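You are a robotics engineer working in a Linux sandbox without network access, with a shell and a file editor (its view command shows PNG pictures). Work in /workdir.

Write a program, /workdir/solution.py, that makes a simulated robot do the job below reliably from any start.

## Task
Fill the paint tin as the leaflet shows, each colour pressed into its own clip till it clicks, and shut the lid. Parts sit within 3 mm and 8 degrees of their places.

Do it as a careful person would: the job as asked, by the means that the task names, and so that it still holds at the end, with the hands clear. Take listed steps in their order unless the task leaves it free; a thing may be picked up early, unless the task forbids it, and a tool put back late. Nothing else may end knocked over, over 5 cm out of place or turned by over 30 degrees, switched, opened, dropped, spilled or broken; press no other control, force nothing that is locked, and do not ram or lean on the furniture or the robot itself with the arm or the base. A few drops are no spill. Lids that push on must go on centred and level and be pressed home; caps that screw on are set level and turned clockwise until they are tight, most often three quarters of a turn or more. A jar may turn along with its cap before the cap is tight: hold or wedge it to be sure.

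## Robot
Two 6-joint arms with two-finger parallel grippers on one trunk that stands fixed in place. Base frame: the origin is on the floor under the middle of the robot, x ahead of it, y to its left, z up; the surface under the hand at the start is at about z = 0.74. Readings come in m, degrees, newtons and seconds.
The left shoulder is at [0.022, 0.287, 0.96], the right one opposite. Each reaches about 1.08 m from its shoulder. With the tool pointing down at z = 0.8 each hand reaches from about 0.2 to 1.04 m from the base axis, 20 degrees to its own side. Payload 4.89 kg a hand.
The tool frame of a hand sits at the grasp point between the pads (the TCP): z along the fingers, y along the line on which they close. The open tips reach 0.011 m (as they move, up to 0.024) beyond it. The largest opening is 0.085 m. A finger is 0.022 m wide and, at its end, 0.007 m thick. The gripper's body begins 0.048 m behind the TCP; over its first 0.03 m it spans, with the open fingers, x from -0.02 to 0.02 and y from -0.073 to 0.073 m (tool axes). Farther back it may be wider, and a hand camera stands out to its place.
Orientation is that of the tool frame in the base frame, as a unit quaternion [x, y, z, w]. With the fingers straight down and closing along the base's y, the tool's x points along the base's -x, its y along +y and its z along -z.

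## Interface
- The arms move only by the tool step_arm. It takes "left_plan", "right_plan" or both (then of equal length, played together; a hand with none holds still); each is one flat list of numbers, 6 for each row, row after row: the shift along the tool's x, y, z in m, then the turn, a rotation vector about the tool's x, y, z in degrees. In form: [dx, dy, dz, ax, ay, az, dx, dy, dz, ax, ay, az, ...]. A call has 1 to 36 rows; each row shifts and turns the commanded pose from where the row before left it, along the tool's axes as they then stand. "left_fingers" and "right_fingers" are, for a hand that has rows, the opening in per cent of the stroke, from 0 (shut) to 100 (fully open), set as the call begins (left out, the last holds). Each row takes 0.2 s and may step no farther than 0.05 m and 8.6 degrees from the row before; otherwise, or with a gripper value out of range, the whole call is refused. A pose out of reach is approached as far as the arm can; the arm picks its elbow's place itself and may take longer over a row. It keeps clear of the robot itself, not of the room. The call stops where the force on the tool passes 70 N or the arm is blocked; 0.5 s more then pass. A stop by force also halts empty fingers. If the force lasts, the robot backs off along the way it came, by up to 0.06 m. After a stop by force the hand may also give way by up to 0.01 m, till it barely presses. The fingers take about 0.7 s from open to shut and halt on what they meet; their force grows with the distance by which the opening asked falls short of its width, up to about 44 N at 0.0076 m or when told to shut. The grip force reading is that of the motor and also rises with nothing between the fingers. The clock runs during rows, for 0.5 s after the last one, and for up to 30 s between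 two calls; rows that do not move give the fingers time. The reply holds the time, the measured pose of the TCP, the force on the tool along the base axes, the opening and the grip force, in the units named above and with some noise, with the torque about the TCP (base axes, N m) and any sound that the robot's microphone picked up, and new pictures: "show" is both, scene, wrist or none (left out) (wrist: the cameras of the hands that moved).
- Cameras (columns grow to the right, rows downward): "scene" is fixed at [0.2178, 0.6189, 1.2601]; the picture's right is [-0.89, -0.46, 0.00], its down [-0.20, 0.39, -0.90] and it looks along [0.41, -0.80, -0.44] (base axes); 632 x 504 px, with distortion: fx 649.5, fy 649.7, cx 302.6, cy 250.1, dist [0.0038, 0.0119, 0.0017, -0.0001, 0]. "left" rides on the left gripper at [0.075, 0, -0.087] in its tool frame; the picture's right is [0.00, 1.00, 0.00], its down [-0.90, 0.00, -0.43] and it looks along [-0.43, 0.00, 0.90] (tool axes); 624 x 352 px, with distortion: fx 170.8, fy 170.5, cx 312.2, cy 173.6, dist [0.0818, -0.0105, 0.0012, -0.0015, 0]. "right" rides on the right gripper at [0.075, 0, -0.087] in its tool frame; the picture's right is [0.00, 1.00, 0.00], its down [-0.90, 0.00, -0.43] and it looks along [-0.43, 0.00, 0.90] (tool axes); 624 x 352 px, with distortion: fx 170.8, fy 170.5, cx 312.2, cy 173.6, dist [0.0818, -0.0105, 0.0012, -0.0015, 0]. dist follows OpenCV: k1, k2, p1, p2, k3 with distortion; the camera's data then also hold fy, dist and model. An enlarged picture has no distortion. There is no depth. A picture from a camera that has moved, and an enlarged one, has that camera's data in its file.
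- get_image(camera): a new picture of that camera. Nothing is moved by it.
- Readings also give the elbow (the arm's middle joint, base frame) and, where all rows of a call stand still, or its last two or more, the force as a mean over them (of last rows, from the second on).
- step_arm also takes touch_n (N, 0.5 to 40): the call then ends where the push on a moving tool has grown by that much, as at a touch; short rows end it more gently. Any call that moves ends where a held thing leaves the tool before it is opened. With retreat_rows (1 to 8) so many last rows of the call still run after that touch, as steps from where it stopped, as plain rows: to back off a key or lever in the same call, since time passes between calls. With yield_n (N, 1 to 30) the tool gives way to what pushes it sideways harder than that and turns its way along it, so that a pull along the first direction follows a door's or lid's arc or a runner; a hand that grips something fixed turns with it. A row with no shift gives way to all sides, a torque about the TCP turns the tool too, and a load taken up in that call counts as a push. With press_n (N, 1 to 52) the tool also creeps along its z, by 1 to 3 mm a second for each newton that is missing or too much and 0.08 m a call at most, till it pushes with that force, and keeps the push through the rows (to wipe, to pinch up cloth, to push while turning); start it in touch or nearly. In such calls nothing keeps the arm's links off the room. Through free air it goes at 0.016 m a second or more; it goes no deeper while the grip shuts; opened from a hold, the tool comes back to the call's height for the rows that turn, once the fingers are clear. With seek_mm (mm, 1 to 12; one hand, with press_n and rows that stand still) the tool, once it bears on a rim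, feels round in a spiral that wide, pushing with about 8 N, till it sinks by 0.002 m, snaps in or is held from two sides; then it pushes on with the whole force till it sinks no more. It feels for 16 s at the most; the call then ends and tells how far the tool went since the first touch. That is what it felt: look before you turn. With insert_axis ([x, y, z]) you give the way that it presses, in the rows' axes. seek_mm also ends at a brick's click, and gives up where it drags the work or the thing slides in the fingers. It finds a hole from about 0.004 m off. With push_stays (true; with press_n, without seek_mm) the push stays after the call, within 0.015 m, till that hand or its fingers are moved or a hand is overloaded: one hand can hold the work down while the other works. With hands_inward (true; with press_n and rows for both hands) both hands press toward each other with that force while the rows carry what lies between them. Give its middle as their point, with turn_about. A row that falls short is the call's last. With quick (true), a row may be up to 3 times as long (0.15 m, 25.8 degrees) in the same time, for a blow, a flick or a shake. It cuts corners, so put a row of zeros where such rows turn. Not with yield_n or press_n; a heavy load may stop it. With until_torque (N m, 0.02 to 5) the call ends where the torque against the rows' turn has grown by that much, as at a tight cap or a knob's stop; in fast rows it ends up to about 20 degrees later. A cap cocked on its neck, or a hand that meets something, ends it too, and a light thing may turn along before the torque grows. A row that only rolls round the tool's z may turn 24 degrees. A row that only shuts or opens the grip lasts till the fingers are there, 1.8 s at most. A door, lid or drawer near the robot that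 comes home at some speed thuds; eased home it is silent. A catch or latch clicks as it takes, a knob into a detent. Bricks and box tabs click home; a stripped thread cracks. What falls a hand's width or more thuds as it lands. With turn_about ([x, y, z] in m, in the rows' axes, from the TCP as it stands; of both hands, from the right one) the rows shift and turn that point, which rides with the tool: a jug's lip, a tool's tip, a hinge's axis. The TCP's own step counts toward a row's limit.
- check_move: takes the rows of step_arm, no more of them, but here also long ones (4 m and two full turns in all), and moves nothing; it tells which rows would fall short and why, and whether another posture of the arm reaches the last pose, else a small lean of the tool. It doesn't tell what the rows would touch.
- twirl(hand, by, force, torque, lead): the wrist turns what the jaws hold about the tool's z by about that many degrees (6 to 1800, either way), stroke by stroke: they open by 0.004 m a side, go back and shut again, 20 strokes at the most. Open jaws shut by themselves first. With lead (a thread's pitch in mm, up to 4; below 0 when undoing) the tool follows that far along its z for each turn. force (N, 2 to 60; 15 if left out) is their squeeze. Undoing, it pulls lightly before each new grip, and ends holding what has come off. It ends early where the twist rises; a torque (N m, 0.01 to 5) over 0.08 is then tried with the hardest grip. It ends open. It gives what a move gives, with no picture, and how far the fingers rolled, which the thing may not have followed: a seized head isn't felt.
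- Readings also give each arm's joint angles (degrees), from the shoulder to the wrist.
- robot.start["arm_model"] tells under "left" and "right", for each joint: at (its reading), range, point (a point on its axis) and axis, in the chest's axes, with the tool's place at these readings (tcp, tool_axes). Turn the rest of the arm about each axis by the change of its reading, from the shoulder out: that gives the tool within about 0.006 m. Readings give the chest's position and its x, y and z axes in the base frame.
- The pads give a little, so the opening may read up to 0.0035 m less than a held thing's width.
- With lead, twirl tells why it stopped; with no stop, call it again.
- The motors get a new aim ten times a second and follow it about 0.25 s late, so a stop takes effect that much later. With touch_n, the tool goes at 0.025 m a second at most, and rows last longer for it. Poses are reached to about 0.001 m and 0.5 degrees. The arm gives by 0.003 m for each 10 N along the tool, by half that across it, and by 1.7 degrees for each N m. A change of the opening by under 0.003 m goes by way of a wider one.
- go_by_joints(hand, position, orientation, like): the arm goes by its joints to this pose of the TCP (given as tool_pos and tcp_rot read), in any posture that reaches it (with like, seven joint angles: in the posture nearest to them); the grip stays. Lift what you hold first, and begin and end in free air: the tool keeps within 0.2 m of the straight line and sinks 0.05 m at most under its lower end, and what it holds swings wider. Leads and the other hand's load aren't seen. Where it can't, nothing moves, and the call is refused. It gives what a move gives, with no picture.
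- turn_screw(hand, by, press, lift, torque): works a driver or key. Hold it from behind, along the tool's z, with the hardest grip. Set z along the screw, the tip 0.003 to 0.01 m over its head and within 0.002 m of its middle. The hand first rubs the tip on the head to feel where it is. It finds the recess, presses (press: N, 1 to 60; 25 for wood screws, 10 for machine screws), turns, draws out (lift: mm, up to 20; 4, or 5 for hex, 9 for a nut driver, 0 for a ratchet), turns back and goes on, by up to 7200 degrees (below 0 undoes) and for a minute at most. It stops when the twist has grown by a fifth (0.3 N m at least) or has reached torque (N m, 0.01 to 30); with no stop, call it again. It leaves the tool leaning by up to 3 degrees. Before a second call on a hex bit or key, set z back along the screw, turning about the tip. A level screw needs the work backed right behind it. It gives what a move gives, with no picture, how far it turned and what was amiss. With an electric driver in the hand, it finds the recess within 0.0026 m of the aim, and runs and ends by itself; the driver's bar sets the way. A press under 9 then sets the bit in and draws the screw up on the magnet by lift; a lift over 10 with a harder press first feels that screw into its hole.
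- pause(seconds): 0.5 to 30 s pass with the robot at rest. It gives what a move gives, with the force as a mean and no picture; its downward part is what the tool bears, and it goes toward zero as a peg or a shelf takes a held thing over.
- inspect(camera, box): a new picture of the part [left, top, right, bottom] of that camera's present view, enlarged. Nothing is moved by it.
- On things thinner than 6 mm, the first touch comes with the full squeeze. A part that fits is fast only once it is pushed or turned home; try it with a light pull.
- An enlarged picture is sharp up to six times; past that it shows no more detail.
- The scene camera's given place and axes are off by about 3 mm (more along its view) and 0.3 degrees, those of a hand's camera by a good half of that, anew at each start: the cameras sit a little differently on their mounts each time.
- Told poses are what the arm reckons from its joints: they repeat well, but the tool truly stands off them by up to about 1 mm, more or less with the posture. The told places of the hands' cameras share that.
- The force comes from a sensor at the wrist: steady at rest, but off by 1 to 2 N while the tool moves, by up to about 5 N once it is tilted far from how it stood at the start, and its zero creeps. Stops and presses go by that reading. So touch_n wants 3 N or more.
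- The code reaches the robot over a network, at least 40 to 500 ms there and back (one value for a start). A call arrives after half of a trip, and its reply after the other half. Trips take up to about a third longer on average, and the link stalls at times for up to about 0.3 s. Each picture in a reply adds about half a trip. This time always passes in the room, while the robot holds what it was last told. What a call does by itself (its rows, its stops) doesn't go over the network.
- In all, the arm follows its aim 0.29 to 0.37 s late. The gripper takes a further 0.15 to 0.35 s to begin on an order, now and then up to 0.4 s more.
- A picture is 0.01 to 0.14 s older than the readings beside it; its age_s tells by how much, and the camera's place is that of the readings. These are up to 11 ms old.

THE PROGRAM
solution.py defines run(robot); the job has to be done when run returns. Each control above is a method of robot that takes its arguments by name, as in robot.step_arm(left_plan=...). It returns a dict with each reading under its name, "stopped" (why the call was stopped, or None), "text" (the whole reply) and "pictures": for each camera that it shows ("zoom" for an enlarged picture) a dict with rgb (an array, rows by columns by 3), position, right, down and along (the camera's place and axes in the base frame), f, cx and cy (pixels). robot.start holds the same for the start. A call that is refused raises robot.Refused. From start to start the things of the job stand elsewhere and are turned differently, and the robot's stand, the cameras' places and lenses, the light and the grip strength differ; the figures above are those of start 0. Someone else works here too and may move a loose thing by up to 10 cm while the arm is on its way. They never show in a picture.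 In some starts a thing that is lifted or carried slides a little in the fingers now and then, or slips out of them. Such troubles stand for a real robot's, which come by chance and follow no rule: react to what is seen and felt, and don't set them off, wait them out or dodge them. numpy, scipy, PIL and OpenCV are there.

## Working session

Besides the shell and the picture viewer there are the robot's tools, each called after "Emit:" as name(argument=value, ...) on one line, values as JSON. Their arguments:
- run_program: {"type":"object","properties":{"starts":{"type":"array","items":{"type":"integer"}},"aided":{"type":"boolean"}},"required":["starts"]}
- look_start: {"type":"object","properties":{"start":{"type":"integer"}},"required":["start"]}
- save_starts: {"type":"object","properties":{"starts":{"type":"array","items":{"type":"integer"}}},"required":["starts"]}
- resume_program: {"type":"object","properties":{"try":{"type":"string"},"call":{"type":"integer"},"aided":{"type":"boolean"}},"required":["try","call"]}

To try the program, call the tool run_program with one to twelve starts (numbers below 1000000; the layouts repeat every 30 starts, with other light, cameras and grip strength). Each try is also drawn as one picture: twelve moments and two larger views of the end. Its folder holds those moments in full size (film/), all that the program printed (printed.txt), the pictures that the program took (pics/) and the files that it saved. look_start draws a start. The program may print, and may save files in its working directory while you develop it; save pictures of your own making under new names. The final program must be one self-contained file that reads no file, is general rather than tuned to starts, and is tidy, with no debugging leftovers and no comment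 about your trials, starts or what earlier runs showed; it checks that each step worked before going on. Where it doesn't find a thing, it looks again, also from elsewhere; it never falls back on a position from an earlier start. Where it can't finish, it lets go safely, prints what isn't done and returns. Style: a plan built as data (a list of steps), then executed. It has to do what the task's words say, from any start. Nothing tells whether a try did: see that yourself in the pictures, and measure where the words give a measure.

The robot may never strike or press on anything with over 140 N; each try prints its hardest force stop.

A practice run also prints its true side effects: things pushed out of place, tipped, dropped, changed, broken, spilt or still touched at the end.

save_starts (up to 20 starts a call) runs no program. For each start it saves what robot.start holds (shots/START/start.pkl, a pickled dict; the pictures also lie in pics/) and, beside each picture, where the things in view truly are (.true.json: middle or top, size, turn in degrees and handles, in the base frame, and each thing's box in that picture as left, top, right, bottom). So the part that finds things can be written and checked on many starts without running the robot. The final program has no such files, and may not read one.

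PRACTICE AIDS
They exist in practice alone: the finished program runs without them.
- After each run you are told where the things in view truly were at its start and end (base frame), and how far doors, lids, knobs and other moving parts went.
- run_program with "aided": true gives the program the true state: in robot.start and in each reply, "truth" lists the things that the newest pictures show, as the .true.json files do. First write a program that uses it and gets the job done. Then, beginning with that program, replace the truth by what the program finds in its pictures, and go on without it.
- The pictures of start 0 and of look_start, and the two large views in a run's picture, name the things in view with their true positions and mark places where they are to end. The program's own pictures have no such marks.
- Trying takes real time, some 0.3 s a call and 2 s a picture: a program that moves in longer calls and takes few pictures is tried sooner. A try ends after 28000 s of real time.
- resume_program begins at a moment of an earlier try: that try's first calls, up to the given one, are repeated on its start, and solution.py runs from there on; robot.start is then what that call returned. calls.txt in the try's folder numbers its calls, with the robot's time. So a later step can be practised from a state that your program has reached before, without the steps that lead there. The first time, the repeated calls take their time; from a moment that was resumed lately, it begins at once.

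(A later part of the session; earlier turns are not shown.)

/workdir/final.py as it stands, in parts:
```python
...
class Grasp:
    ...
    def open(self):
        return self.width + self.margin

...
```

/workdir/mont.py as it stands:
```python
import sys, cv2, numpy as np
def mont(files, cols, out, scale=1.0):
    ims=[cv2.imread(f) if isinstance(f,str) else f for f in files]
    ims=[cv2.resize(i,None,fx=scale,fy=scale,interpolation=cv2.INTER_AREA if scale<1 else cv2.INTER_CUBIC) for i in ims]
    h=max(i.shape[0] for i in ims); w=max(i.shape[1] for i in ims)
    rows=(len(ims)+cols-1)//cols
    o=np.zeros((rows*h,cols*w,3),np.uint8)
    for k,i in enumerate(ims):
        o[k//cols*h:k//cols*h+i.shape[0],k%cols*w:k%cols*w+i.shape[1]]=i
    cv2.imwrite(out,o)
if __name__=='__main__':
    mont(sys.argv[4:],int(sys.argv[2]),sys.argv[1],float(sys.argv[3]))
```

Emit:
run_program(starts=[1026,2047,3068,4089,5110,6131,7152,8173,9194,10215,11236,12257])

```text
start 1026: the program ran to its end; ended at 688 s after 426 calls; force stops 0; side effects: none; picture: runs/036_start1026/film.png
truly, at the start (base frame, m): paint tin middle [0.656, -0.166, 0.747], turned -163.0 degrees; travel brush middle [0.632, -0.004, 0.754], turned -65.0 degrees; dabbing pad middle [0.478, -0.208, 0.747], turned 101.0 degrees; water dipper middle [0.556, -0.029, 0.747], turned -70.0 degrees; watercolour block middle [0.409, -0.019, 0.746], turned -25.0 degrees; watercolour block middle [0.441, 0.107, 0.746], turned 108.0 degrees; watercolour block middle [0.79, -0.359, 0.746], turned 138.0 degrees; watercolour block middle [0.745, 0.015, 0.746], turned -19.0 degrees; watercolour block middle [0.529, 0.141, 0.746], turned -124.0 degrees; watercolour block middle [0.442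, -0.1, 0.746], turned -147.0 degrees; watercolour block middle [0.652, 0.169, 0.746], turned -120.0 degrees; watercolour block middle [0.7, -0.378, 0.746], turned 173.0 degrees; watercolour block middle [0.519, 0.05, 0.746], turned 3.0 degrees; watercolour block middle [0.558, -0.339, 0.746], turned 136.0 degrees; watercolour block middle [0.352, -0.07, 0.746], turned 161.0 degrees; watercolour block middle [0.476, -0.313, 0.746], turned -58.0 degrees
truly, at the end (base frame, m): paint tin middle [0.654, -0.167, 0.747], turned -163.0 degrees; travel brush middle [0.667, -0.163, 0.752], turned -163.0 degrees; dabbing pad middle [0.594, -0.218, 0.752], turned -163.0 degrees; water dipper middle [0.576, -0.161, 0.753], turned -84.0 degrees; watercolour block middle [0.734, -0.177, 0.752], turned 17.0 degrees; watercolour block middle [0.713, -0.184, 0.752], turned 17.0 degrees; watercolour block middle [0.691, -0.19, 0.752], turned 17.0 degrees; watercolour block middle [0.67, -0.197, 0.752], turned 17.0 degrees; watercolour block middle [0.649, -0.203, 0.752], turned -163.0 degrees; watercolour block middle [0.627, -0.21, 0.752], turned -163.0 degrees; watercolour block middle [0.715, -0.114, 0.752], turned -164.0 degrees; watercolour block middle [0.693, -0.121, 0.752], turned -163.0 degrees; watercolour block middle [0.672, -0.127, 0.752], turned 17.0 degrees; watercolour block middle [0.65, -0.134, 0.752], turned -163.0 degrees; watercolour block middle [0.629, -0.14, 0.752], turned -163.0 degrees; watercolour block middle [0.608, -0.147, 0.752], turned 17.0 degrees
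brown: stopped in row 1 (right hand): the held thing left the tool; trying again
pad: it is not where it was; trying again
The tin is filled and shut.

start 2047: the program ran to its end; ended at 659 s after 376 calls; force stops 0; side effects: none; picture: runs/036_start2047/film.png
truly, at the start (base frame, m): paint tin middle [0.757, -0.247, 0.747], turned 1.0 degrees; travel brush middle [0.618, -0.211, 0.754], turned -81.0 degrees; dabbing pad middle [0.792, 0.164, 0.747], turned -84.0 degrees; water dipper middle [0.823, -0.352, 0.747], turned 94.0 degrees; watercolour block middle [0.826, -0.058, 0.746], turned -145.0 degrees; watercolour block middle [0.618, -0.01, 0.746], turned -132.0 degrees; watercolour block middle [0.532, -0.277, 0.746], turned -136.0 degrees; watercolour block middle [0.708, -0.03, 0.746], turned 83.0 degrees; watercolour block middle [0.686, 0.058, 0.746], turned 119.0 degrees; watercolour block middle [0.572, -0.355, 0.746], turned -172.0 degrees; watercolour block middle [0.541, -0.036, 0.746], turned 100.0 degrees; watercolour block middle [0.596, -0.464, 0.746], turned 58.0 degrees; watercolour block middle [0.593, 0.09, 0.746], turned -167.0 degrees; watercolour block middle [0.677, -0.402, 0.746], turned -115.0 degrees; watercolour block middle [0.464, 0.001, 0.746], turned -18.0 degrees; watercolour block middle [0.676, -0.099, 0.746], turned -67.0 degrees
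truly, at the end (base frame, m): paint tin middle [0.755, -0.247, 0.747], turned 1.0 degrees; travel brush middle [0.74, -0.247, 0.752], turned 1.0 degrees; dabbing pad middle [0.826, -0.214, 0.752], turned -178.0 degrees; water dipper middle [0.827, -0.275, 0.753], turned 110.0 degrees; watercolour block middle [0.68, -0.216, 0.752], turned -179.0 degrees; watercolour block middle [0.703, -0.215, 0.752], turned -179.0 degrees; watercolour block middle [0.725, -0.214, 0.752], turned -179.0 degrees; watercolour block middle [0.748, -0.214, 0.752], turned -179.0 degrees; watercolour block middle [0.77, -0.213, 0.752], turned -178.0 degrees; watercolour block middle [0.792, -0.213, 0.752], turned -179.0 degrees; watercolour block middle [0.682, -0.281, 0.752], turned 1.0 degrees; watercolour block middle [0.705, -0.281, 0.752], turned 1.0 degrees; watercolour block middle [0.727, -0.28, 0.752], turned -177.0 degrees; watercolour block middle [0.749, -0.28, 0.752], turned -179.0 degrees; watercolour block middle [0.772, -0.279, 0.752], turned 2.0 degrees; watercolour block middle [0.794, -0.279, 0.752], turned -178.0 degrees
green: the fingers did not close on it; trying again
The tin is filled and shut.

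start 3068: the program ran to its end; ended at 798 s after 455 calls; force stops 0; side effects: none; picture: runs/036_start3068/film.png
truly, at the start (base frame, m): paint tin middle [0.688, -0.157, 0.747], turned -81.0 degrees; travel brush middle [0.546, -0.131, 0.754], turned -92.0 degrees; dabbing pad middle [0.512, -0.284, 0.747], turned -81.0 degrees; water dipper middle [0.574, -0.239, 0.747], turned -35.0 degrees; watercolour block middle [0.643, -0.396, 0.746], turned -6.0 degrees; watercolour block middle [0.853, 0.162, 0.746], turned -179.0 degrees; watercolour block middle [0.665, -0.323, 0.746], turned -110.0 degrees; watercolour block middle [0.552, 0.169, 0.746], turned 80.0 degrees; watercolour block middle [0.412, -0.204, 0.746], turned 51.0 degrees; watercolour block middle [0.524, -0.336, 0.746], turned -13.0 degrees; watercolour block middle [0.605, -0.003, 0.746], turned -106.0 degrees; watercolour block middle [0.469, -0.222, 0.746], turned -148.0 degrees; watercolour block middle [0.682, 0.047, 0.746], turned 79.0 degrees; watercolour block middle [0.794, -0.306, 0.746], turned -129.0 degrees; watercolour block middle [0.482, -0.048, 0.746], turned 6.0 degrees; watercolour block middle [0.722, -0.34, 0.746], turned 143.0 degrees
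truly, at the end (base frame, m): paint tin middle [0.685, -0.158, 0.747], turned -80.0 degrees; travel brush middle [0.683, -0.144, 0.752], turned -80.0 degrees; dabbing pad middle [0.726, -0.223, 0.752], turned -80.0 degrees; water dipper middle [0.667, -0.233, 0.753], turned -130.0 degrees; watercolour block middle [0.705, -0.08, 0.752], turned 100.0 degrees; watercolour block middle [0.709, -0.102, 0.752], turned -80.0 degrees; watercolour block middle [0.713, -0.124, 0.752], turned -80.0 degrees; watercolour block middle [0.716, -0.146, 0.752], turned 100.0 degrees; watercolour block middle [0.72, -0.168, 0.752], turned 100.0 degrees; watercolour block middle [0.724, -0.19, 0.752], turned 100.0 degrees; watercolour block middle [0.64, -0.091, 0.752], turned -81.0 degrees; watercolour block middle [0.644, -0.113, 0.752], turned -80.0 degrees; watercolour block middle [0.648, -0.135, 0.752], turned 100.0 degrees; watercolour block middle [0.651, -0.157, 0.752], turned -80.0 degrees; watercolour block middle [0.655, -0.179, 0.752], turned 100.0 degrees; watercolour block middle [0.659, -0.201, 0.752], turned 100.0 degrees
yellow: stopped in row 5 (right hand): the held thing left the tool; trying again
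blue: stopped in row 14 (right hand): the held thing left the tool; trying again
The tin is filled and shut.

start 4089: the program ran to its end; ended at 950 s after 426 calls; force stops 0; side effects: none; picture: runs/036_start4089/film.png
truly, at the start (base frame, m): paint tin middle [0.753, -0.155, 0.747], turned 159.0 degrees; travel brush middle [0.576, -0.075, 0.754], turned -118.0 degrees; dabbing pad middle [0.801, 0.095, 0.747], turned -99.0 degrees; water dipper middle [0.472, -0.007, 0.747], turned 124.0 degrees; watercolour block middle [0.6, -0.307, 0.746], turned 67.0 degrees; watercolour block middle [0.61, 0.056, 0.746], turned 100.0 degrees; watercolour block middle [0.694, -0.353, 0.746], turned -21.0 degrees; watercolour block middle [0.7, 0.015, 0.746], turned 27.0 degrees; watercolour block middle [0.707, 0.152, 0.746], turned -176.0 degrees; watercolour block middle [0.709, -0.464, 0.746], turned -17.0 degrees; watercolour block middle [0.66, 0.08, 0.746], turned -100.0 degrees; watercolour block middle [0.775, -0.345, 0.746], turned -74.0 degrees; watercolour block middle [0.772, 0.199, 0.746], turned 105.0 degrees; watercolour block middle [0.729, -0.276, 0.746], turned -174.0 degrees; watercolour block middle [0.562, 0.108, 0.746], turned -163.0 degrees; watercolour block middle [0.585, -0.181, 0.746], turned 145.0 degrees
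truly, at the end (base frame, m): paint tin middle [0.75, -0.158, 0.747], turned 158.0 degrees; travel brush middle [0.763, -0.164, 0.752], turned 158.0 degrees; dabbing pad middle [0.673, -0.159, 0.752], turned -22.0 degrees; water dipper middle [0.694, -0.104, 0.753], turned -107.0 degrees; watercolour block middle [0.807, -0.216, 0.752], turned -22.0 degrees; watercolour block middle [0.786, -0.208, 0.752], turned -21.0 degrees; watercolour block middle [0.765, -0.2, 0.752], turned -22.0 degrees; watercolour block middle [0.744, -0.191, 0.752], turned -22.0 degrees; watercolour block middle [0.723, -0.183, 0.752], turned 158.0 degrees; watercolour block middle [0.702, -0.175, 0.752], turned 158.0 degrees; watercolour block middle [0.831, -0.155, 0.752], turned 159.0 degrees; watercolour block middle [0.81, -0.147, 0.752], turned 159.0 degrees; watercolour block middle [0.789, -0.138, 0.752], turned 158.0 degrees; watercolour block middle [0.768, -0.13, 0.752], turned 159.0 degrees; watercolour block middle [0.748, -0.122, 0.752], turned 159.0 degrees; watercolour block middle [0.727, -0.114, 0.752], turned -22.0 degrees
The tin is filled and shut.

start 5110: the program ran to its end; ended at 635 s after 394 calls; force stops 0; side effects: none; picture: runs/036_start5110/film.png
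truly, at the start (base frame, m): paint tin middle [0.624, -0.113, 0.747], turned -86.0 degrees; travel brush middle [0.523, -0.152, 0.754], turned -87.0 degrees; dabbing pad middle [0.447, -0.043, 0.747], turned -163.0 degrees; water dipper middle [0.578, 0.027, 0.747], turned -124.0 degrees; watercolour block middle [0.468, -0.232, 0.746], turned -97.0 degrees; watercolour block middle [0.535, 0.188, 0.746], turned 153.0 degrees; watercolour block middle [0.68, -0.334, 0.746], turned -166.0 degrees; watercolour block middle [0.336, -0.005, 0.746], turned 134.0 degrees; watercolour block middle [0.63, 0.081, 0.746], turned 178.0 degrees; watercolour block middle [0.407, -0.303, 0.746], turned 60.0 degrees; watercolour block middle [0.556, 0.105, 0.746], turned 9.0 degrees; watercolour block middle [0.513, -0.35, 0.746], turned 67.0 degrees; watercolour block middle [0.556, -0.296, 0.746], turned 70.0 degrees; watercolour block middle [0.344, -0.144, 0.746], turned -13.0 degrees; watercolour block middle [0.774, 0.161, 0.746], turned 101.0 degrees; watercolour block middle [0.721, -0.258, 0.746], turned -152.0 degrees
truly, at the end (base frame, m): paint tin middle [0.621, -0.114, 0.747], turned -85.0 degrees; travel brush middle [0.619, -0.1, 0.752], turned -86.0 degrees; dabbing pad middle [0.656, -0.184, 0.752], turned 95.0 degrees; water dipper middle [0.597, -0.189, 0.753], turned 137.0 degrees; watercolour block middle [0.648, -0.038, 0.752], turned -85.0 degrees; watercolour block middle [0.65, -0.06, 0.752], turned -85.0 degrees; watercolour block middle [0.652, -0.083, 0.752], turned -85.0 degrees; watercolour block middle [0.653, -0.105, 0.752], turned -86.0 degrees; watercolour block middle [0.655, -0.127, 0.752], turned -86.0 degrees; watercolour block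 middle [0.657, -0.149, 0.752], turned -86.0 degrees; watercolour block middle [0.582, -0.043, 0.752], turned 94.0 degrees; watercolour block middle [0.584, -0.066, 0.752], turned 94.0 degrees; watercolour block middle [0.586, -0.088, 0.752], turned 95.0 degrees; watercolour block middle [0.588, -0.11, 0.752], turned 95.0 degrees; watercolour block middle [0.589, -0.132, 0.752], turned 95.0 degrees; watercolour block middle [0.591, -0.155, 0.752], turned 94.0 degrees
The tin is filled and shut.

start 6131: the program ran to its end; ended at 780 s after 422 calls; force stops 0; side effects: none; picture: runs/036_start6131/film.png
truly, at the start (base frame, m): paint tin middle [0.735, -0.113, 0.747], turned -83.0 degrees; travel brush middle [0.578, -0.19, 0.754], turned -81.0 degrees; dabbing pad middle [0.708, 0.086, 0.747], turned 117.0 degrees; water dipper middle [0.541, -0.32, 0.747], turned -75.0 degrees; watercolour block middle [0.572, -0.379, 0.746], turned 92.0 degrees; watercolour block middle [0.849, 0.08, 0.746], turned 6.0 degrees; watercolour block middle [0.587, -0.078, 0.746], turned -108.0 degrees; watercolour block middle [0.542, 0.013, 0.746], turned -133.0 degrees; watercolour block middle [0.85, -0.017, 0.746], turned 85.0 degrees; watercolour block middle [0.782, -0.312, 0.746], turned -153.0 degrees; watercolour block middle [0.621, 0.001, 0.746], turned -110.0 degrees; watercolour block middle [0.841, -0.346, 0.746], turned 84.0 degrees; watercolour block middle [0.807, 0.08, 0.746], turned 146.0 degrees; watercolour block middle [0.83, -0.285, 0.746], turned -15.0 degrees; watercolour block middle [0.488, -0.108, 0.746], turned -111.0 degrees; watercolour block middle [0.467, -0.041, 0.746], turned -171.0 degrees
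truly, at the end (base frame, m): paint tin middle [0.736, -0.111, 0.747], turned -84.0 degrees; travel brush middle [0.735, -0.096, 0.752], turned -84.0 degrees; dabbing pad middle [0.774, -0.179, 0.752], turned -83.0 degrees; water dipper middle [0.715, -0.186, 0.753], turned -143.0 degrees; watercolour block middle [0.761, -0.034, 0.752], turned -83.0 degrees; watercolour block middle [0.763, -0.056, 0.752], turned 97.0 degrees; watercolour block middle [0.766, -0.079, 0.752], turned -84.0 degrees; watercolour block middle [0.768, -0.101, 0.752], turned -83.0 degrees; watercolour block middle [0.771, -0.123, 0.752], turned 96.0 degrees; watercolour block middle [0.773, -0.145, 0.752], turned 96.0 degrees; watercolour block middle [0.695, -0.041, 0.752], turned -84.0 degrees; watercolour block middle [0.698, -0.064, 0.752], turned 96.0 degrees; watercolour block middle [0.7, -0.086, 0.752], turned -84.0 degrees; watercolour block middle [0.703, -0.108, 0.752], turned 96.0 degrees; watercolour block middle [0.705, -0.131, 0.752], turned -84.0 degrees; watercolour block middle [0.708, -0.153, 0.752], turned 96.0 degrees
The tin is filled and shut.

start 7152: the program ran to its end; ended at 1093 s after 563 calls; force stops 0; side effects: none; picture: runs/036_start7152/film.png
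truly, at the start (base frame, m): paint tin middle [0.726, -0.099, 0.747], turned -98.0 degrees; travel brush middle [0.607, -0.128, 0.754], turned -83.0 degrees; dabbing pad middle [0.83, 0.147, 0.747], turned -99.0 degrees; water dipper middle [0.518, -0.177, 0.747], turned 150.0 degrees; watercolour block middle [0.681, -0.371, 0.746], turned 133.0 degrees; watercolour block middle [0.763, 0.061, 0.746], turned -83.0 degrees; watercolour block middle [0.531, -0.281, 0.746], turned 170.0 degrees; watercolour block middle [0.704, 0.218, 0.746], turned -5.0 degrees; watercolour block middle [0.638, -0.27, 0.746], turned -138.0 degrees; watercolour block middle [0.519, -0.12, 0.746], turned -160.0 degrees; watercolour block middle [0.696, 0.056, 0.746], turned 2.0 degrees; watercolour block middle [0.663, -0.325, 0.746], turned -78.0 degrees; watercolour block middle [0.562, 0.037, 0.746], turned 120.0 degrees; watercolour block middle [0.756, -0.266, 0.746], turned -172.0 degrees; watercolour block middle [0.824, 0.066, 0.746], turned -12.0 degrees; watercolour block middle [0.689, -0.243, 0.746], turned -156.0 degrees
truly, at the end (base frame, m): paint tin middle [0.727, -0.097, 0.747], turned -99.0 degrees; travel brush middle [0.729, -0.082, 0.752], turned -98.0 degrees; dabbing pad middle [0.746, -0.172, 0.752], turned -98.0 degrees; water dipper middle [0.686, -0.163, 0.753], turned 51.0 degrees; watercolour block middle [0.77, -0.028, 0.752], turned -99.0 degrees; watercolour block middle [0.767, -0.05, 0.752], turned -99.0 degrees; watercolour block middle [0.764, -0.073, 0.752], turned -98.0 degrees; watercolour block middle [0.76, -0.095, 0.752], turned 82.0 degrees; watercolour block middle [0.757, -0.117, 0.752], turned -99.0 degrees; watercolour block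 middle [0.754, -0.139, 0.752], turned 82.0 degrees; watercolour block middle [0.705, -0.019, 0.752], turned 82.0 degrees; watercolour block middle [0.702, -0.041, 0.752], turned 81.0 degrees; watercolour block middle [0.698, -0.063, 0.752], turned 82.0 degrees; watercolour block middle [0.695, -0.085, 0.752], turned -98.0 degrees; watercolour block middle [0.692, -0.107, 0.752], turned 81.0 degrees; watercolour block middle [0.688, -0.129, 0.752], turned 82.0 degrees
grey: stopped in row 16 (right hand): the held thing left the tool; trying again
grey: the fingers did not close on it; trying again
black: it is not where it was; trying again
brush: stopped in row 4 (right hand): the held thing left the tool; trying again
brush: the fingers did not close on it; trying again
brush: stopped in row 5 (right hand): the held thing left the tool; trying again
The tin is filled and shut.

start 8173: the program ran to its end; ended at 678 s after 356 calls; force stops 0; side effects: none; picture: runs/036_start8173/film.png
truly, at the start (base frame, m): paint tin middle [0.694, -0.134, 0.747], turned -82.0 degrees; travel brush middle [0.578, -0.117, 0.754], turned -100.0 degrees; dabbing pad middle [0.552, 0.091, 0.747], turned -50.0 degrees; water dipper middle [0.542, -0.281, 0.747], turned 57.0 degrees; watercolour block middle [0.461, -0.038, 0.746], turned -29.0 degrees; watercolour block middle [0.613, 0.195, 0.746], turned -178.0 degrees; watercolour block middle [0.415, -0.261, 0.746], turned 167.0 degrees; watercolour block middle [0.573, -0.022, 0.746], turned -80.0 degrees; watercolour block middle [0.652, -0.306, 0.746], turned -111.0 degrees; watercolour block middle [0.572, -0.345, 0.746], turned -79.0 degrees; watercolour block middle [0.634, 0.027,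 0.746], turned 72.0 degrees; watercolour block middle [0.492, -0.194, 0.746], turned -7.0 degrees; watercolour block middle [0.405, 0.033, 0.746], turned -154.0 degrees; watercolour block middle [0.819, -0.274, 0.746], turned 78.0 degrees; watercolour block middle [0.449, -0.084, 0.746], turned -86.0 degrees; watercolour block middle [0.8, -0.318, 0.746], turned -118.0 degrees
truly, at the end (base frame, m): paint tin middle [0.695, -0.135, 0.747], turned -82.0 degrees; travel brush middle [0.693, -0.121, 0.752], turned -82.0 degrees; dabbing pad middle [0.734, -0.202, 0.752], turned -82.0 degrees; water dipper middle [0.675, -0.21, 0.753], turned -40.0 degrees; watercolour block middle [0.718, -0.057, 0.752], turned 98.0 degrees; watercolour block middle [0.721, -0.08, 0.752], turned -82.0 degrees; watercolour block middle [0.724, -0.102, 0.752], turned -82.0 degrees; watercolour block middle [0.727, -0.124, 0.752], turned -82.0 degrees; watercolour block middle [0.73, -0.146, 0.752], turned -82.0 degrees; watercolour block middle [0.733, -0.168, 0.752], turned -82.0 degrees; watercolour block middle [0.652, -0.066, 0.752], turned 98.0 degrees; watercolour block middle [0.655, -0.088, 0.752], turned 98.0 degrees; watercolour block middle [0.658, -0.111, 0.752], turned -82.0 degrees; watercolour block middle [0.661, -0.133, 0.752], turned 98.0 degrees; watercolour block middle [0.664, -0.155, 0.752], turned -82.0 degrees; watercolour block middle [0.668, -0.177, 0.752], turned 98.0 degrees
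The tin is filled and shut.

start 9194: the program ran to its end; ended at 641 s after 391 calls; force stops 0; side effects: none; picture: runs/036_start9194/film.png
truly, at the start (base frame, m): paint tin middle [0.868, -0.093, 0.747], turned -76.0 degrees; travel brush middle [0.722, -0.138, 0.754], turned -72.0 degrees; dabbing pad middle [0.588, -0.162, 0.747], turned -136.0 degrees; water dipper middle [0.794, -0.322, 0.747], turned 70.0 degrees; watercolour block middle [0.911, -0.248, 0.746], turned 39.0 degrees; watercolour block middle [0.824, 0.118, 0.746], turned 95.0 degrees; watercolour block middle [0.704, -0.416, 0.746], turned 69.0 degrees; watercolour block middle [0.574, 0.001, 0.746], turned -121.0 degrees; watercolour block middle [0.701, 0.111, 0.746], turned 157.0 degrees; watercolour block middle [0.654, -0.321, 0.746], turned -179.0 degrees; watercolour block middle [0.826, 0.062, 0.746], turned -132.0 degrees; watercolour block middle [0.854, -0.328, 0.746], turned 171.0 degrees; watercolour block middle [0.648, -0.025, 0.746], turned 75.0 degrees; watercolour block middle [0.743, -0.341, 0.746], turned 133.0 degrees; watercolour block middle [0.651, -0.093, 0.746], turned 83.0 degrees; watercolour block middle [0.657, 0.061, 0.746], turned -20.0 degrees
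truly, at the end (base frame, m): paint tin middle [0.869, -0.096, 0.747], turned -75.0 degrees; travel brush middle [0.866, -0.082, 0.752], turned -75.0 degrees; dabbing pad middle [0.916, -0.158, 0.752], turned 105.0 degrees; water dipper middle [0.858, -0.173, 0.753], turned -3.0 degrees; watercolour block middle [0.882, -0.016, 0.752], turned 105.0 degrees; watercolour block middle [0.887, -0.038, 0.752], turned 105.0 degrees; watercolour block middle [0.893, -0.059, 0.752], turned 105.0 degrees; watercolour block middle [0.899, -0.081, 0.752], turned 105.0 degrees; watercolour block middle [0.905, -0.103, 0.752], turned 105.0 degrees; watercolour block middle [0.91, -0.124, 0.752], turned 105.0 degrees; watercolour block middle [0.818, -0.033, 0.752], turned -75.0 degrees; watercolour block middle [0.824, -0.055, 0.752], turned -75.0 degrees; watercolour block middle [0.829, -0.076, 0.752], turned 105.0 degrees; watercolour block middle [0.835, -0.098, 0.752], turned 105.0 degrees; watercolour block middle [0.841, -0.12, 0.752], turned -75.0 degrees; watercolour block middle [0.846, -0.141, 0.752], turned -75.0 degrees
The tin is filled and shut.

start 10215: the program ran to its end; ended at 826 s after 448 calls; force stops 0; side effects: none; picture: runs/036_start10215/film.png
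truly, at the start (base frame, m): paint tin middle [0.665, -0.09, 0.747], turned 22.0 degrees; travel brush middle [0.518, -0.001, 0.754], turned -100.0 degrees; dabbing pad middle [0.357, 0.024, 0.747], turned -13.0 degrees; water dipper middle [0.528, -0.297, 0.747], turned 88.0 degrees; watercolour block middle [0.605, 0.079, 0.746], turned -27.0 degrees; watercolour block middle [0.651, 0.183, 0.746], turned -93.0 degrees; watercolour block middle [0.633, -0.456, 0.746], turned -136.0 degrees; watercolour block middle [0.485, 0.132, 0.746], turned -83.0 degrees; watercolour block middle [0.694, 0.048, 0.746], turned -30.0 degrees; watercolour block middle [0.515, -0.095, 0.746], turned 88.0 degrees; watercolour block middle [0.799, 0.162, 0.746], turned -153.0 degrees; watercolour block middle [0.694, -0.249, 0.746], turned -16.0 degrees; watercolour block middle [0.761, -0.282, 0.746], turned 174.0 degrees; watercolour block middle [0.472, -0.33, 0.746], turned 158.0 degrees; watercolour block middle [0.684, 0.126, 0.746], turned -112.0 degrees; watercolour block middle [0.709, -0.397, 0.746], turned 102.0 degrees
truly, at the end (base frame, m): paint tin middle [0.66, -0.092, 0.747], turned 21.0 degrees; travel brush middle [0.646, -0.097, 0.752], turned 20.0 degrees; dabbing pad middle [0.716, -0.038, 0.752], turned 21.0 degrees; water dipper middle [0.737, -0.094, 0.753], turned 109.0 degrees; watercolour block middle [0.579, -0.087, 0.752], turned 21.0 degrees; watercolour block middle [0.6, -0.079, 0.752], turned -159.0 degrees; watercolour block middle [0.621, -0.071, 0.752], turned -159.0 degrees; watercolour block middle [0.641, -0.063, 0.752], turned -159.0 degrees; watercolour block middle [0.662, -0.055, 0.752], turned 21.0 degrees; watercolour block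 middle [0.683, -0.047, 0.752], turned 21.0 degrees; watercolour block middle [0.602, -0.149, 0.752], turned 21.0 degrees; watercolour block middle [0.623, -0.141, 0.752], turned 21.0 degrees; watercolour block middle [0.644, -0.133, 0.752], turned -159.0 degrees; watercolour block middle [0.665, -0.125, 0.752], turned -159.0 degrees; watercolour block middle [0.686, -0.117, 0.752], turned 21.0 degrees; watercolour block middle [0.707, -0.109, 0.752], turned -159.0 degrees
pink: the fingers did not close on it; trying again
The tin is filled and shut.

start 11236: the program ran to its end; ended at 653 s after 373 calls; force stops 0; side effects: none; picture: runs/036_start11236/film.png
truly, at the start (base frame, m): paint tin middle [0.741, -0.244, 0.747], turned -87.0 degrees; travel brush middle [0.617, -0.214, 0.754], turned -93.0 degrees; dabbing pad middle [0.556, -0.267, 0.747], turned -131.0 degrees; water dipper middle [0.655, -0.446, 0.747], turned 66.0 degrees; watercolour block middle [0.672, -0.389, 0.746], turned 96.0 degrees; watercolour block middle [0.888, 0.053, 0.746], turned -127.0 degrees; watercolour block middle [0.605, -0.504, 0.746], turned -51.0 degrees; watercolour block middle [0.74, -0.007, 0.746], turned 175.0 degrees; watercolour block middle [0.549, 0.003, 0.746], turned 47.0 degrees; watercolour block middle [0.796, -0.451, 0.746], turned 143.0 degrees; watercolour block middle [0.541, -0.078, 0.746], turned 99.0 degrees; watercolour block middle [0.635, -0.111, 0.746], turned 158.0 degrees; watercolour block middle [0.737, 0.094, 0.746], turned 79.0 degrees; watercolour block middle [0.716, -0.439, 0.746], turned 97.0 degrees; watercolour block middle [0.591, -0.045, 0.746], turned -178.0 degrees; watercolour block middle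 [0.748, -0.058, 0.746], turned -47.0 degrees
truly, at the end (base frame, m): paint tin middle [0.738, -0.242, 0.747], turned -87.0 degrees; travel brush middle [0.737, -0.227, 0.752], turned -88.0 degrees; dabbing pad middle [0.77, -0.313, 0.752], turned 93.0 degrees; water dipper middle [0.711, -0.315, 0.753], turned 10.0 degrees; watercolour block middle [0.767, -0.166, 0.752], turned -88.0 degrees; watercolour block middle [0.768, -0.189, 0.752], turned -87.0 degrees; watercolour block middle [0.769, -0.211, 0.752], turned 93.0 degrees; watercolour block middle [0.771, -0.234, 0.752], turned -88.0 degrees; watercolour block middle [0.772, -0.256, 0.752], turned -87.0 degrees; watercolour block middle [0.773, -0.278, 0.752], turned 93.0 degrees; watercolour block middle [0.701, -0.17, 0.752], turned 93.0 degrees; watercolour block middle [0.702, -0.192, 0.752], turned -87.0 degrees; watercolour block middle [0.704, -0.214, 0.752], turned 93.0 degrees; watercolour block middle [0.705, -0.237, 0.752], turned -87.0 degrees; watercolour block middle [0.706, -0.259, 0.752], turned 92.0 degrees; watercolour block middle [0.707, -0.281, 0.752], turned -87.0 degrees
The tin is filled and shut.

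start 12257: the program ran to its end; ended at 777 s after 443 calls; force stops 0; side effects: none; picture: runs/036_start12257/film.png
truly, at the start (base frame, m): paint tin middle [0.71, -0.141, 0.747], turned -178.0 degrees; travel brush middle [0.546, -0.241, 0.754], turned -100.0 degrees; dabbing pad middle [0.75, -0.047, 0.747], turned 105.0 degrees; water dipper middle [0.739, -0.435, 0.747], turned 134.0 degrees; watercolour block middle [0.804, -0.374, 0.746], turned -149.0 degrees; watercolour block middle [0.621, 0.013, 0.746], turned -151.0 degrees; watercolour block middle [0.481, -0.2, 0.746], turned -50.0 degrees; watercolour block middle [0.385, -0.081, 0.746], turned -97.0 degrees; watercolour block middle [0.613, 0.103, 0.746], turned -7.0 degrees; watercolour block middle [0.556, -0.138, 0.746], turned -91.0 degrees; watercolour block middle [0.484, 0.005, 0.746], turned 51.0 degrees; watercolour block middle [0.483, -0.058, 0.746], turned 83.0 degrees; watercolour block middle [0.669, 0.056, 0.746], turned 18.0 degrees; watercolour block middle [0.681, -0.331, 0.746], turned 10.0 degrees; watercolour block middle [0.681, 0.006, 0.746], turned -152.0 degrees; watercolour block middle [0.555, -0.464, 0.746], turned 74.0 degrees
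truly, at the end (base frame, m): paint tin middle [0.708, -0.141, 0.747], turned -178.0 degrees; travel brush middle [0.722, -0.14, 0.752], turned -178.0 degrees; dabbing pad middle [0.637, -0.174, 0.752], turned 2.0 degrees; water dipper middle [0.635, -0.114, 0.753], turned -43.0 degrees; watercolour block middle [0.761, -0.171, 0.752], turned -178.0 degrees; watercolour block middle [0.739, -0.172, 0.752], turned 2.0 degrees; watercolour block middle [0.716, -0.173, 0.752], turned -178.0 degrees; watercolour block middle [0.694, -0.174, 0.752], turned 2.0 degrees; watercolour block middle [0.671, -0.175, 0.752], turned -178.0 degrees; watercolour block middle [0.781, -0.105, 0.752], turned 2.0 degrees; watercolour block middle [0.758, -0.106, 0.752], turned 2.0 degrees; watercolour block middle [0.736, -0.106, 0.752], turned 2.0 degrees; watercolour block middle [0.691, -0.108, 0.752], turned -178.0 degrees; watercolour block middle [0.669, -0.109, 0.752], turned -178.0 degrees
yellow: stopped in row 11 (right hand): the held thing left the tool; trying again
blue: stopped in row 10 (right hand): the held thing left the tool; trying again
The tin is filled and shut.
```

```bash
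cd /workdir; ls runs/036_start12257/film | tail -4; python - <<'E'
import glob,cv2,numpy as np
from mont import mont
S=[1026,2047,3068,4089,5110,6131,7152,8173,9194,10215,11236,12257]
A=[];B=[]
for s in S:
    d=f'runs/036_start{s}'
    ps=sorted(glob.glob(d+'/pics/*_zoom.png'))
    import json
    best=None
    for p in ps[-24:]:
        j=json.load(open(p[:-4]+'.json')); j=j.get('camera',j) if isinstance(j.get('camera'),dict) else j
        f=j.get('f',j.get('fx'))
        if f<900: best=p
    im=cv2.imread(best); h,w=im.shape[:2]; k=min(420/w,260/h); im=cv2.resize(im,None,fx=k,fy=k,interpolation=cv2.INTER_AREA)
    c=np.zeros((260,420,3),np.uint8); c[:im.shape[0],:im.shape[1]]=im[:260,:420]; cv2.putText(c,str(s),(3,16),0,0.6,(0,255,255),2); A.append(c)
    im=cv2.imread(d+'/film.png')[600:,70:570]; im=cv2.resize(im,(400,320),interpolation=cv2.INTER_AREA); cv2.putText(im,str(s),(3,16),0,0.6,(0,255,255),2); B.append(im)
mont(A,3,'v/a.png',1.0); mont(B,4,'v/b.png',1.0)
E
```

```text
08_405s.png
09_505s.png
10_665s.png
11_777s.png
```

View /workdir/v/a.png

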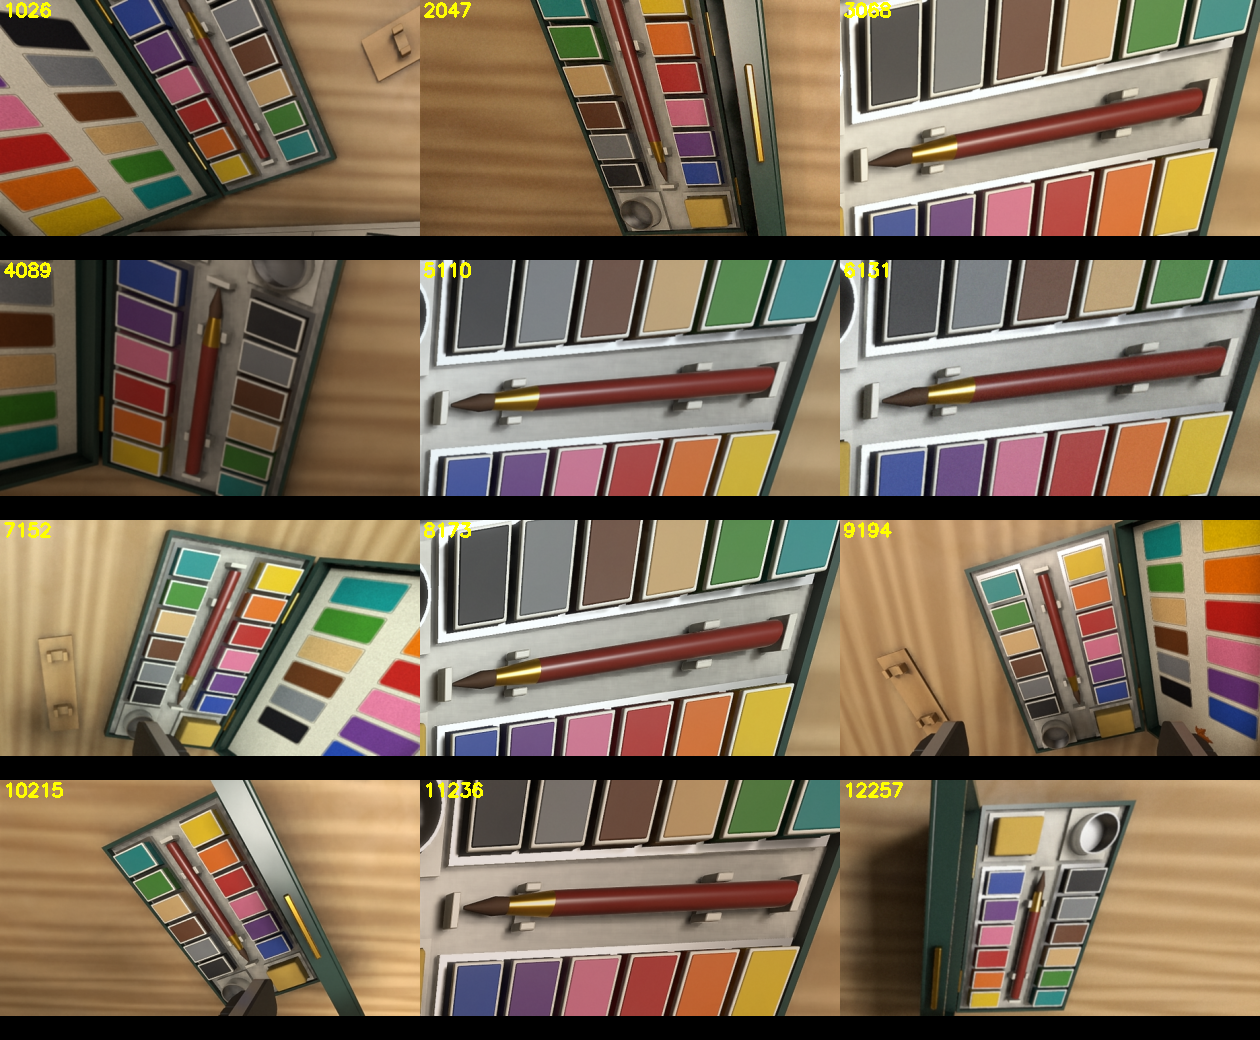

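View /workdir/v/b.png

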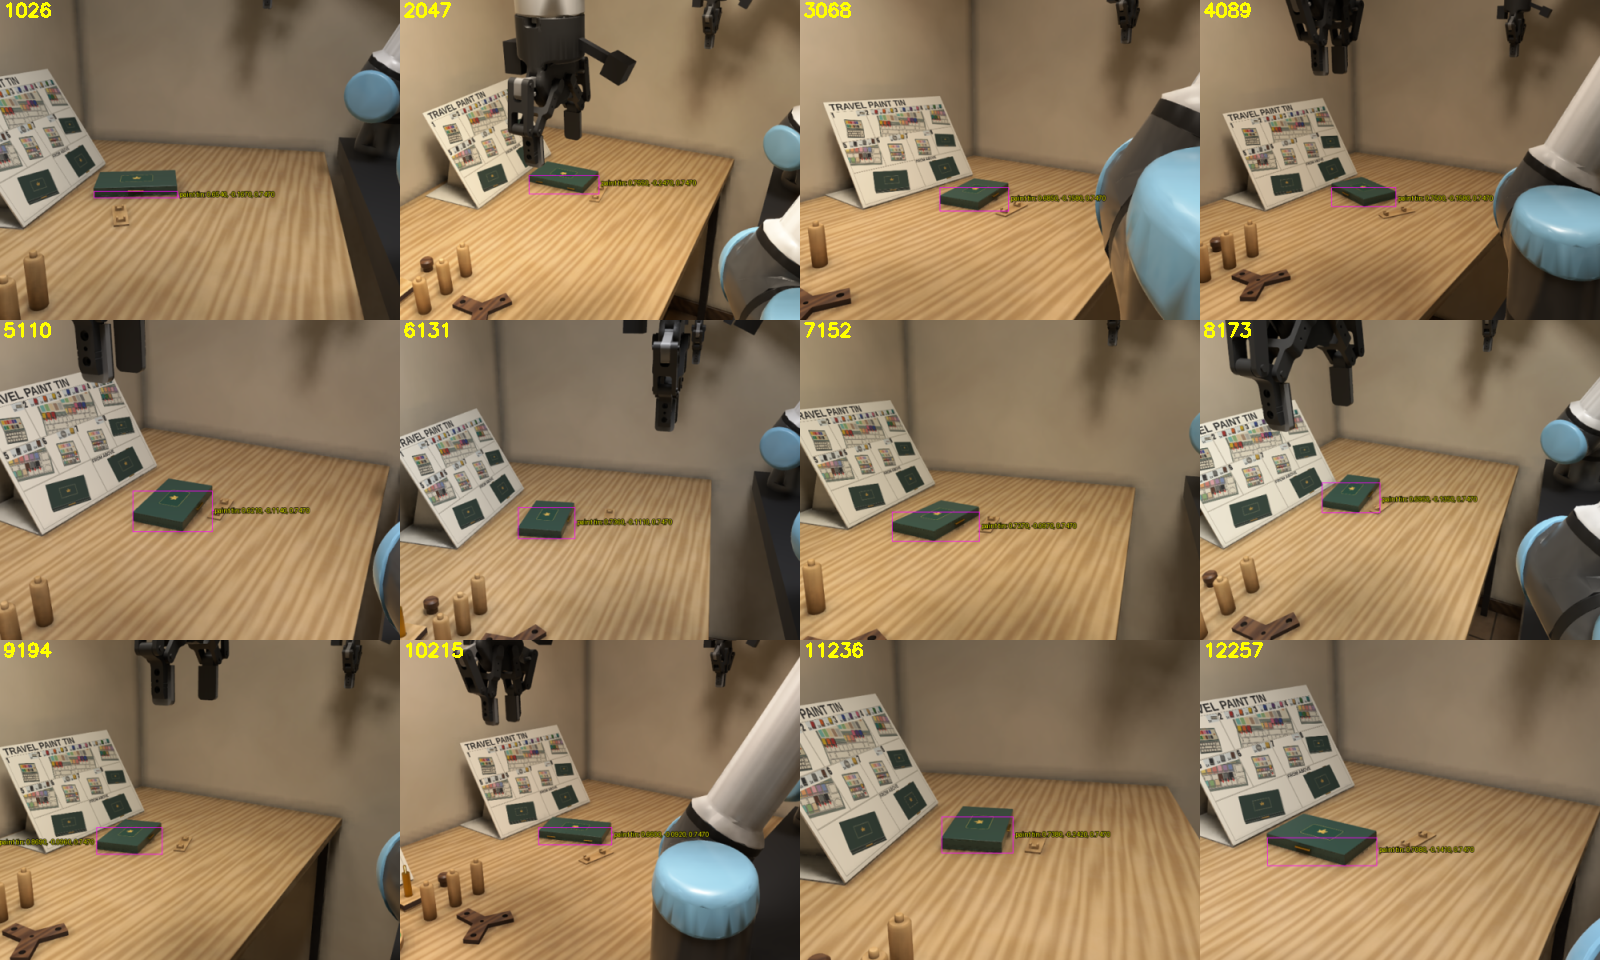

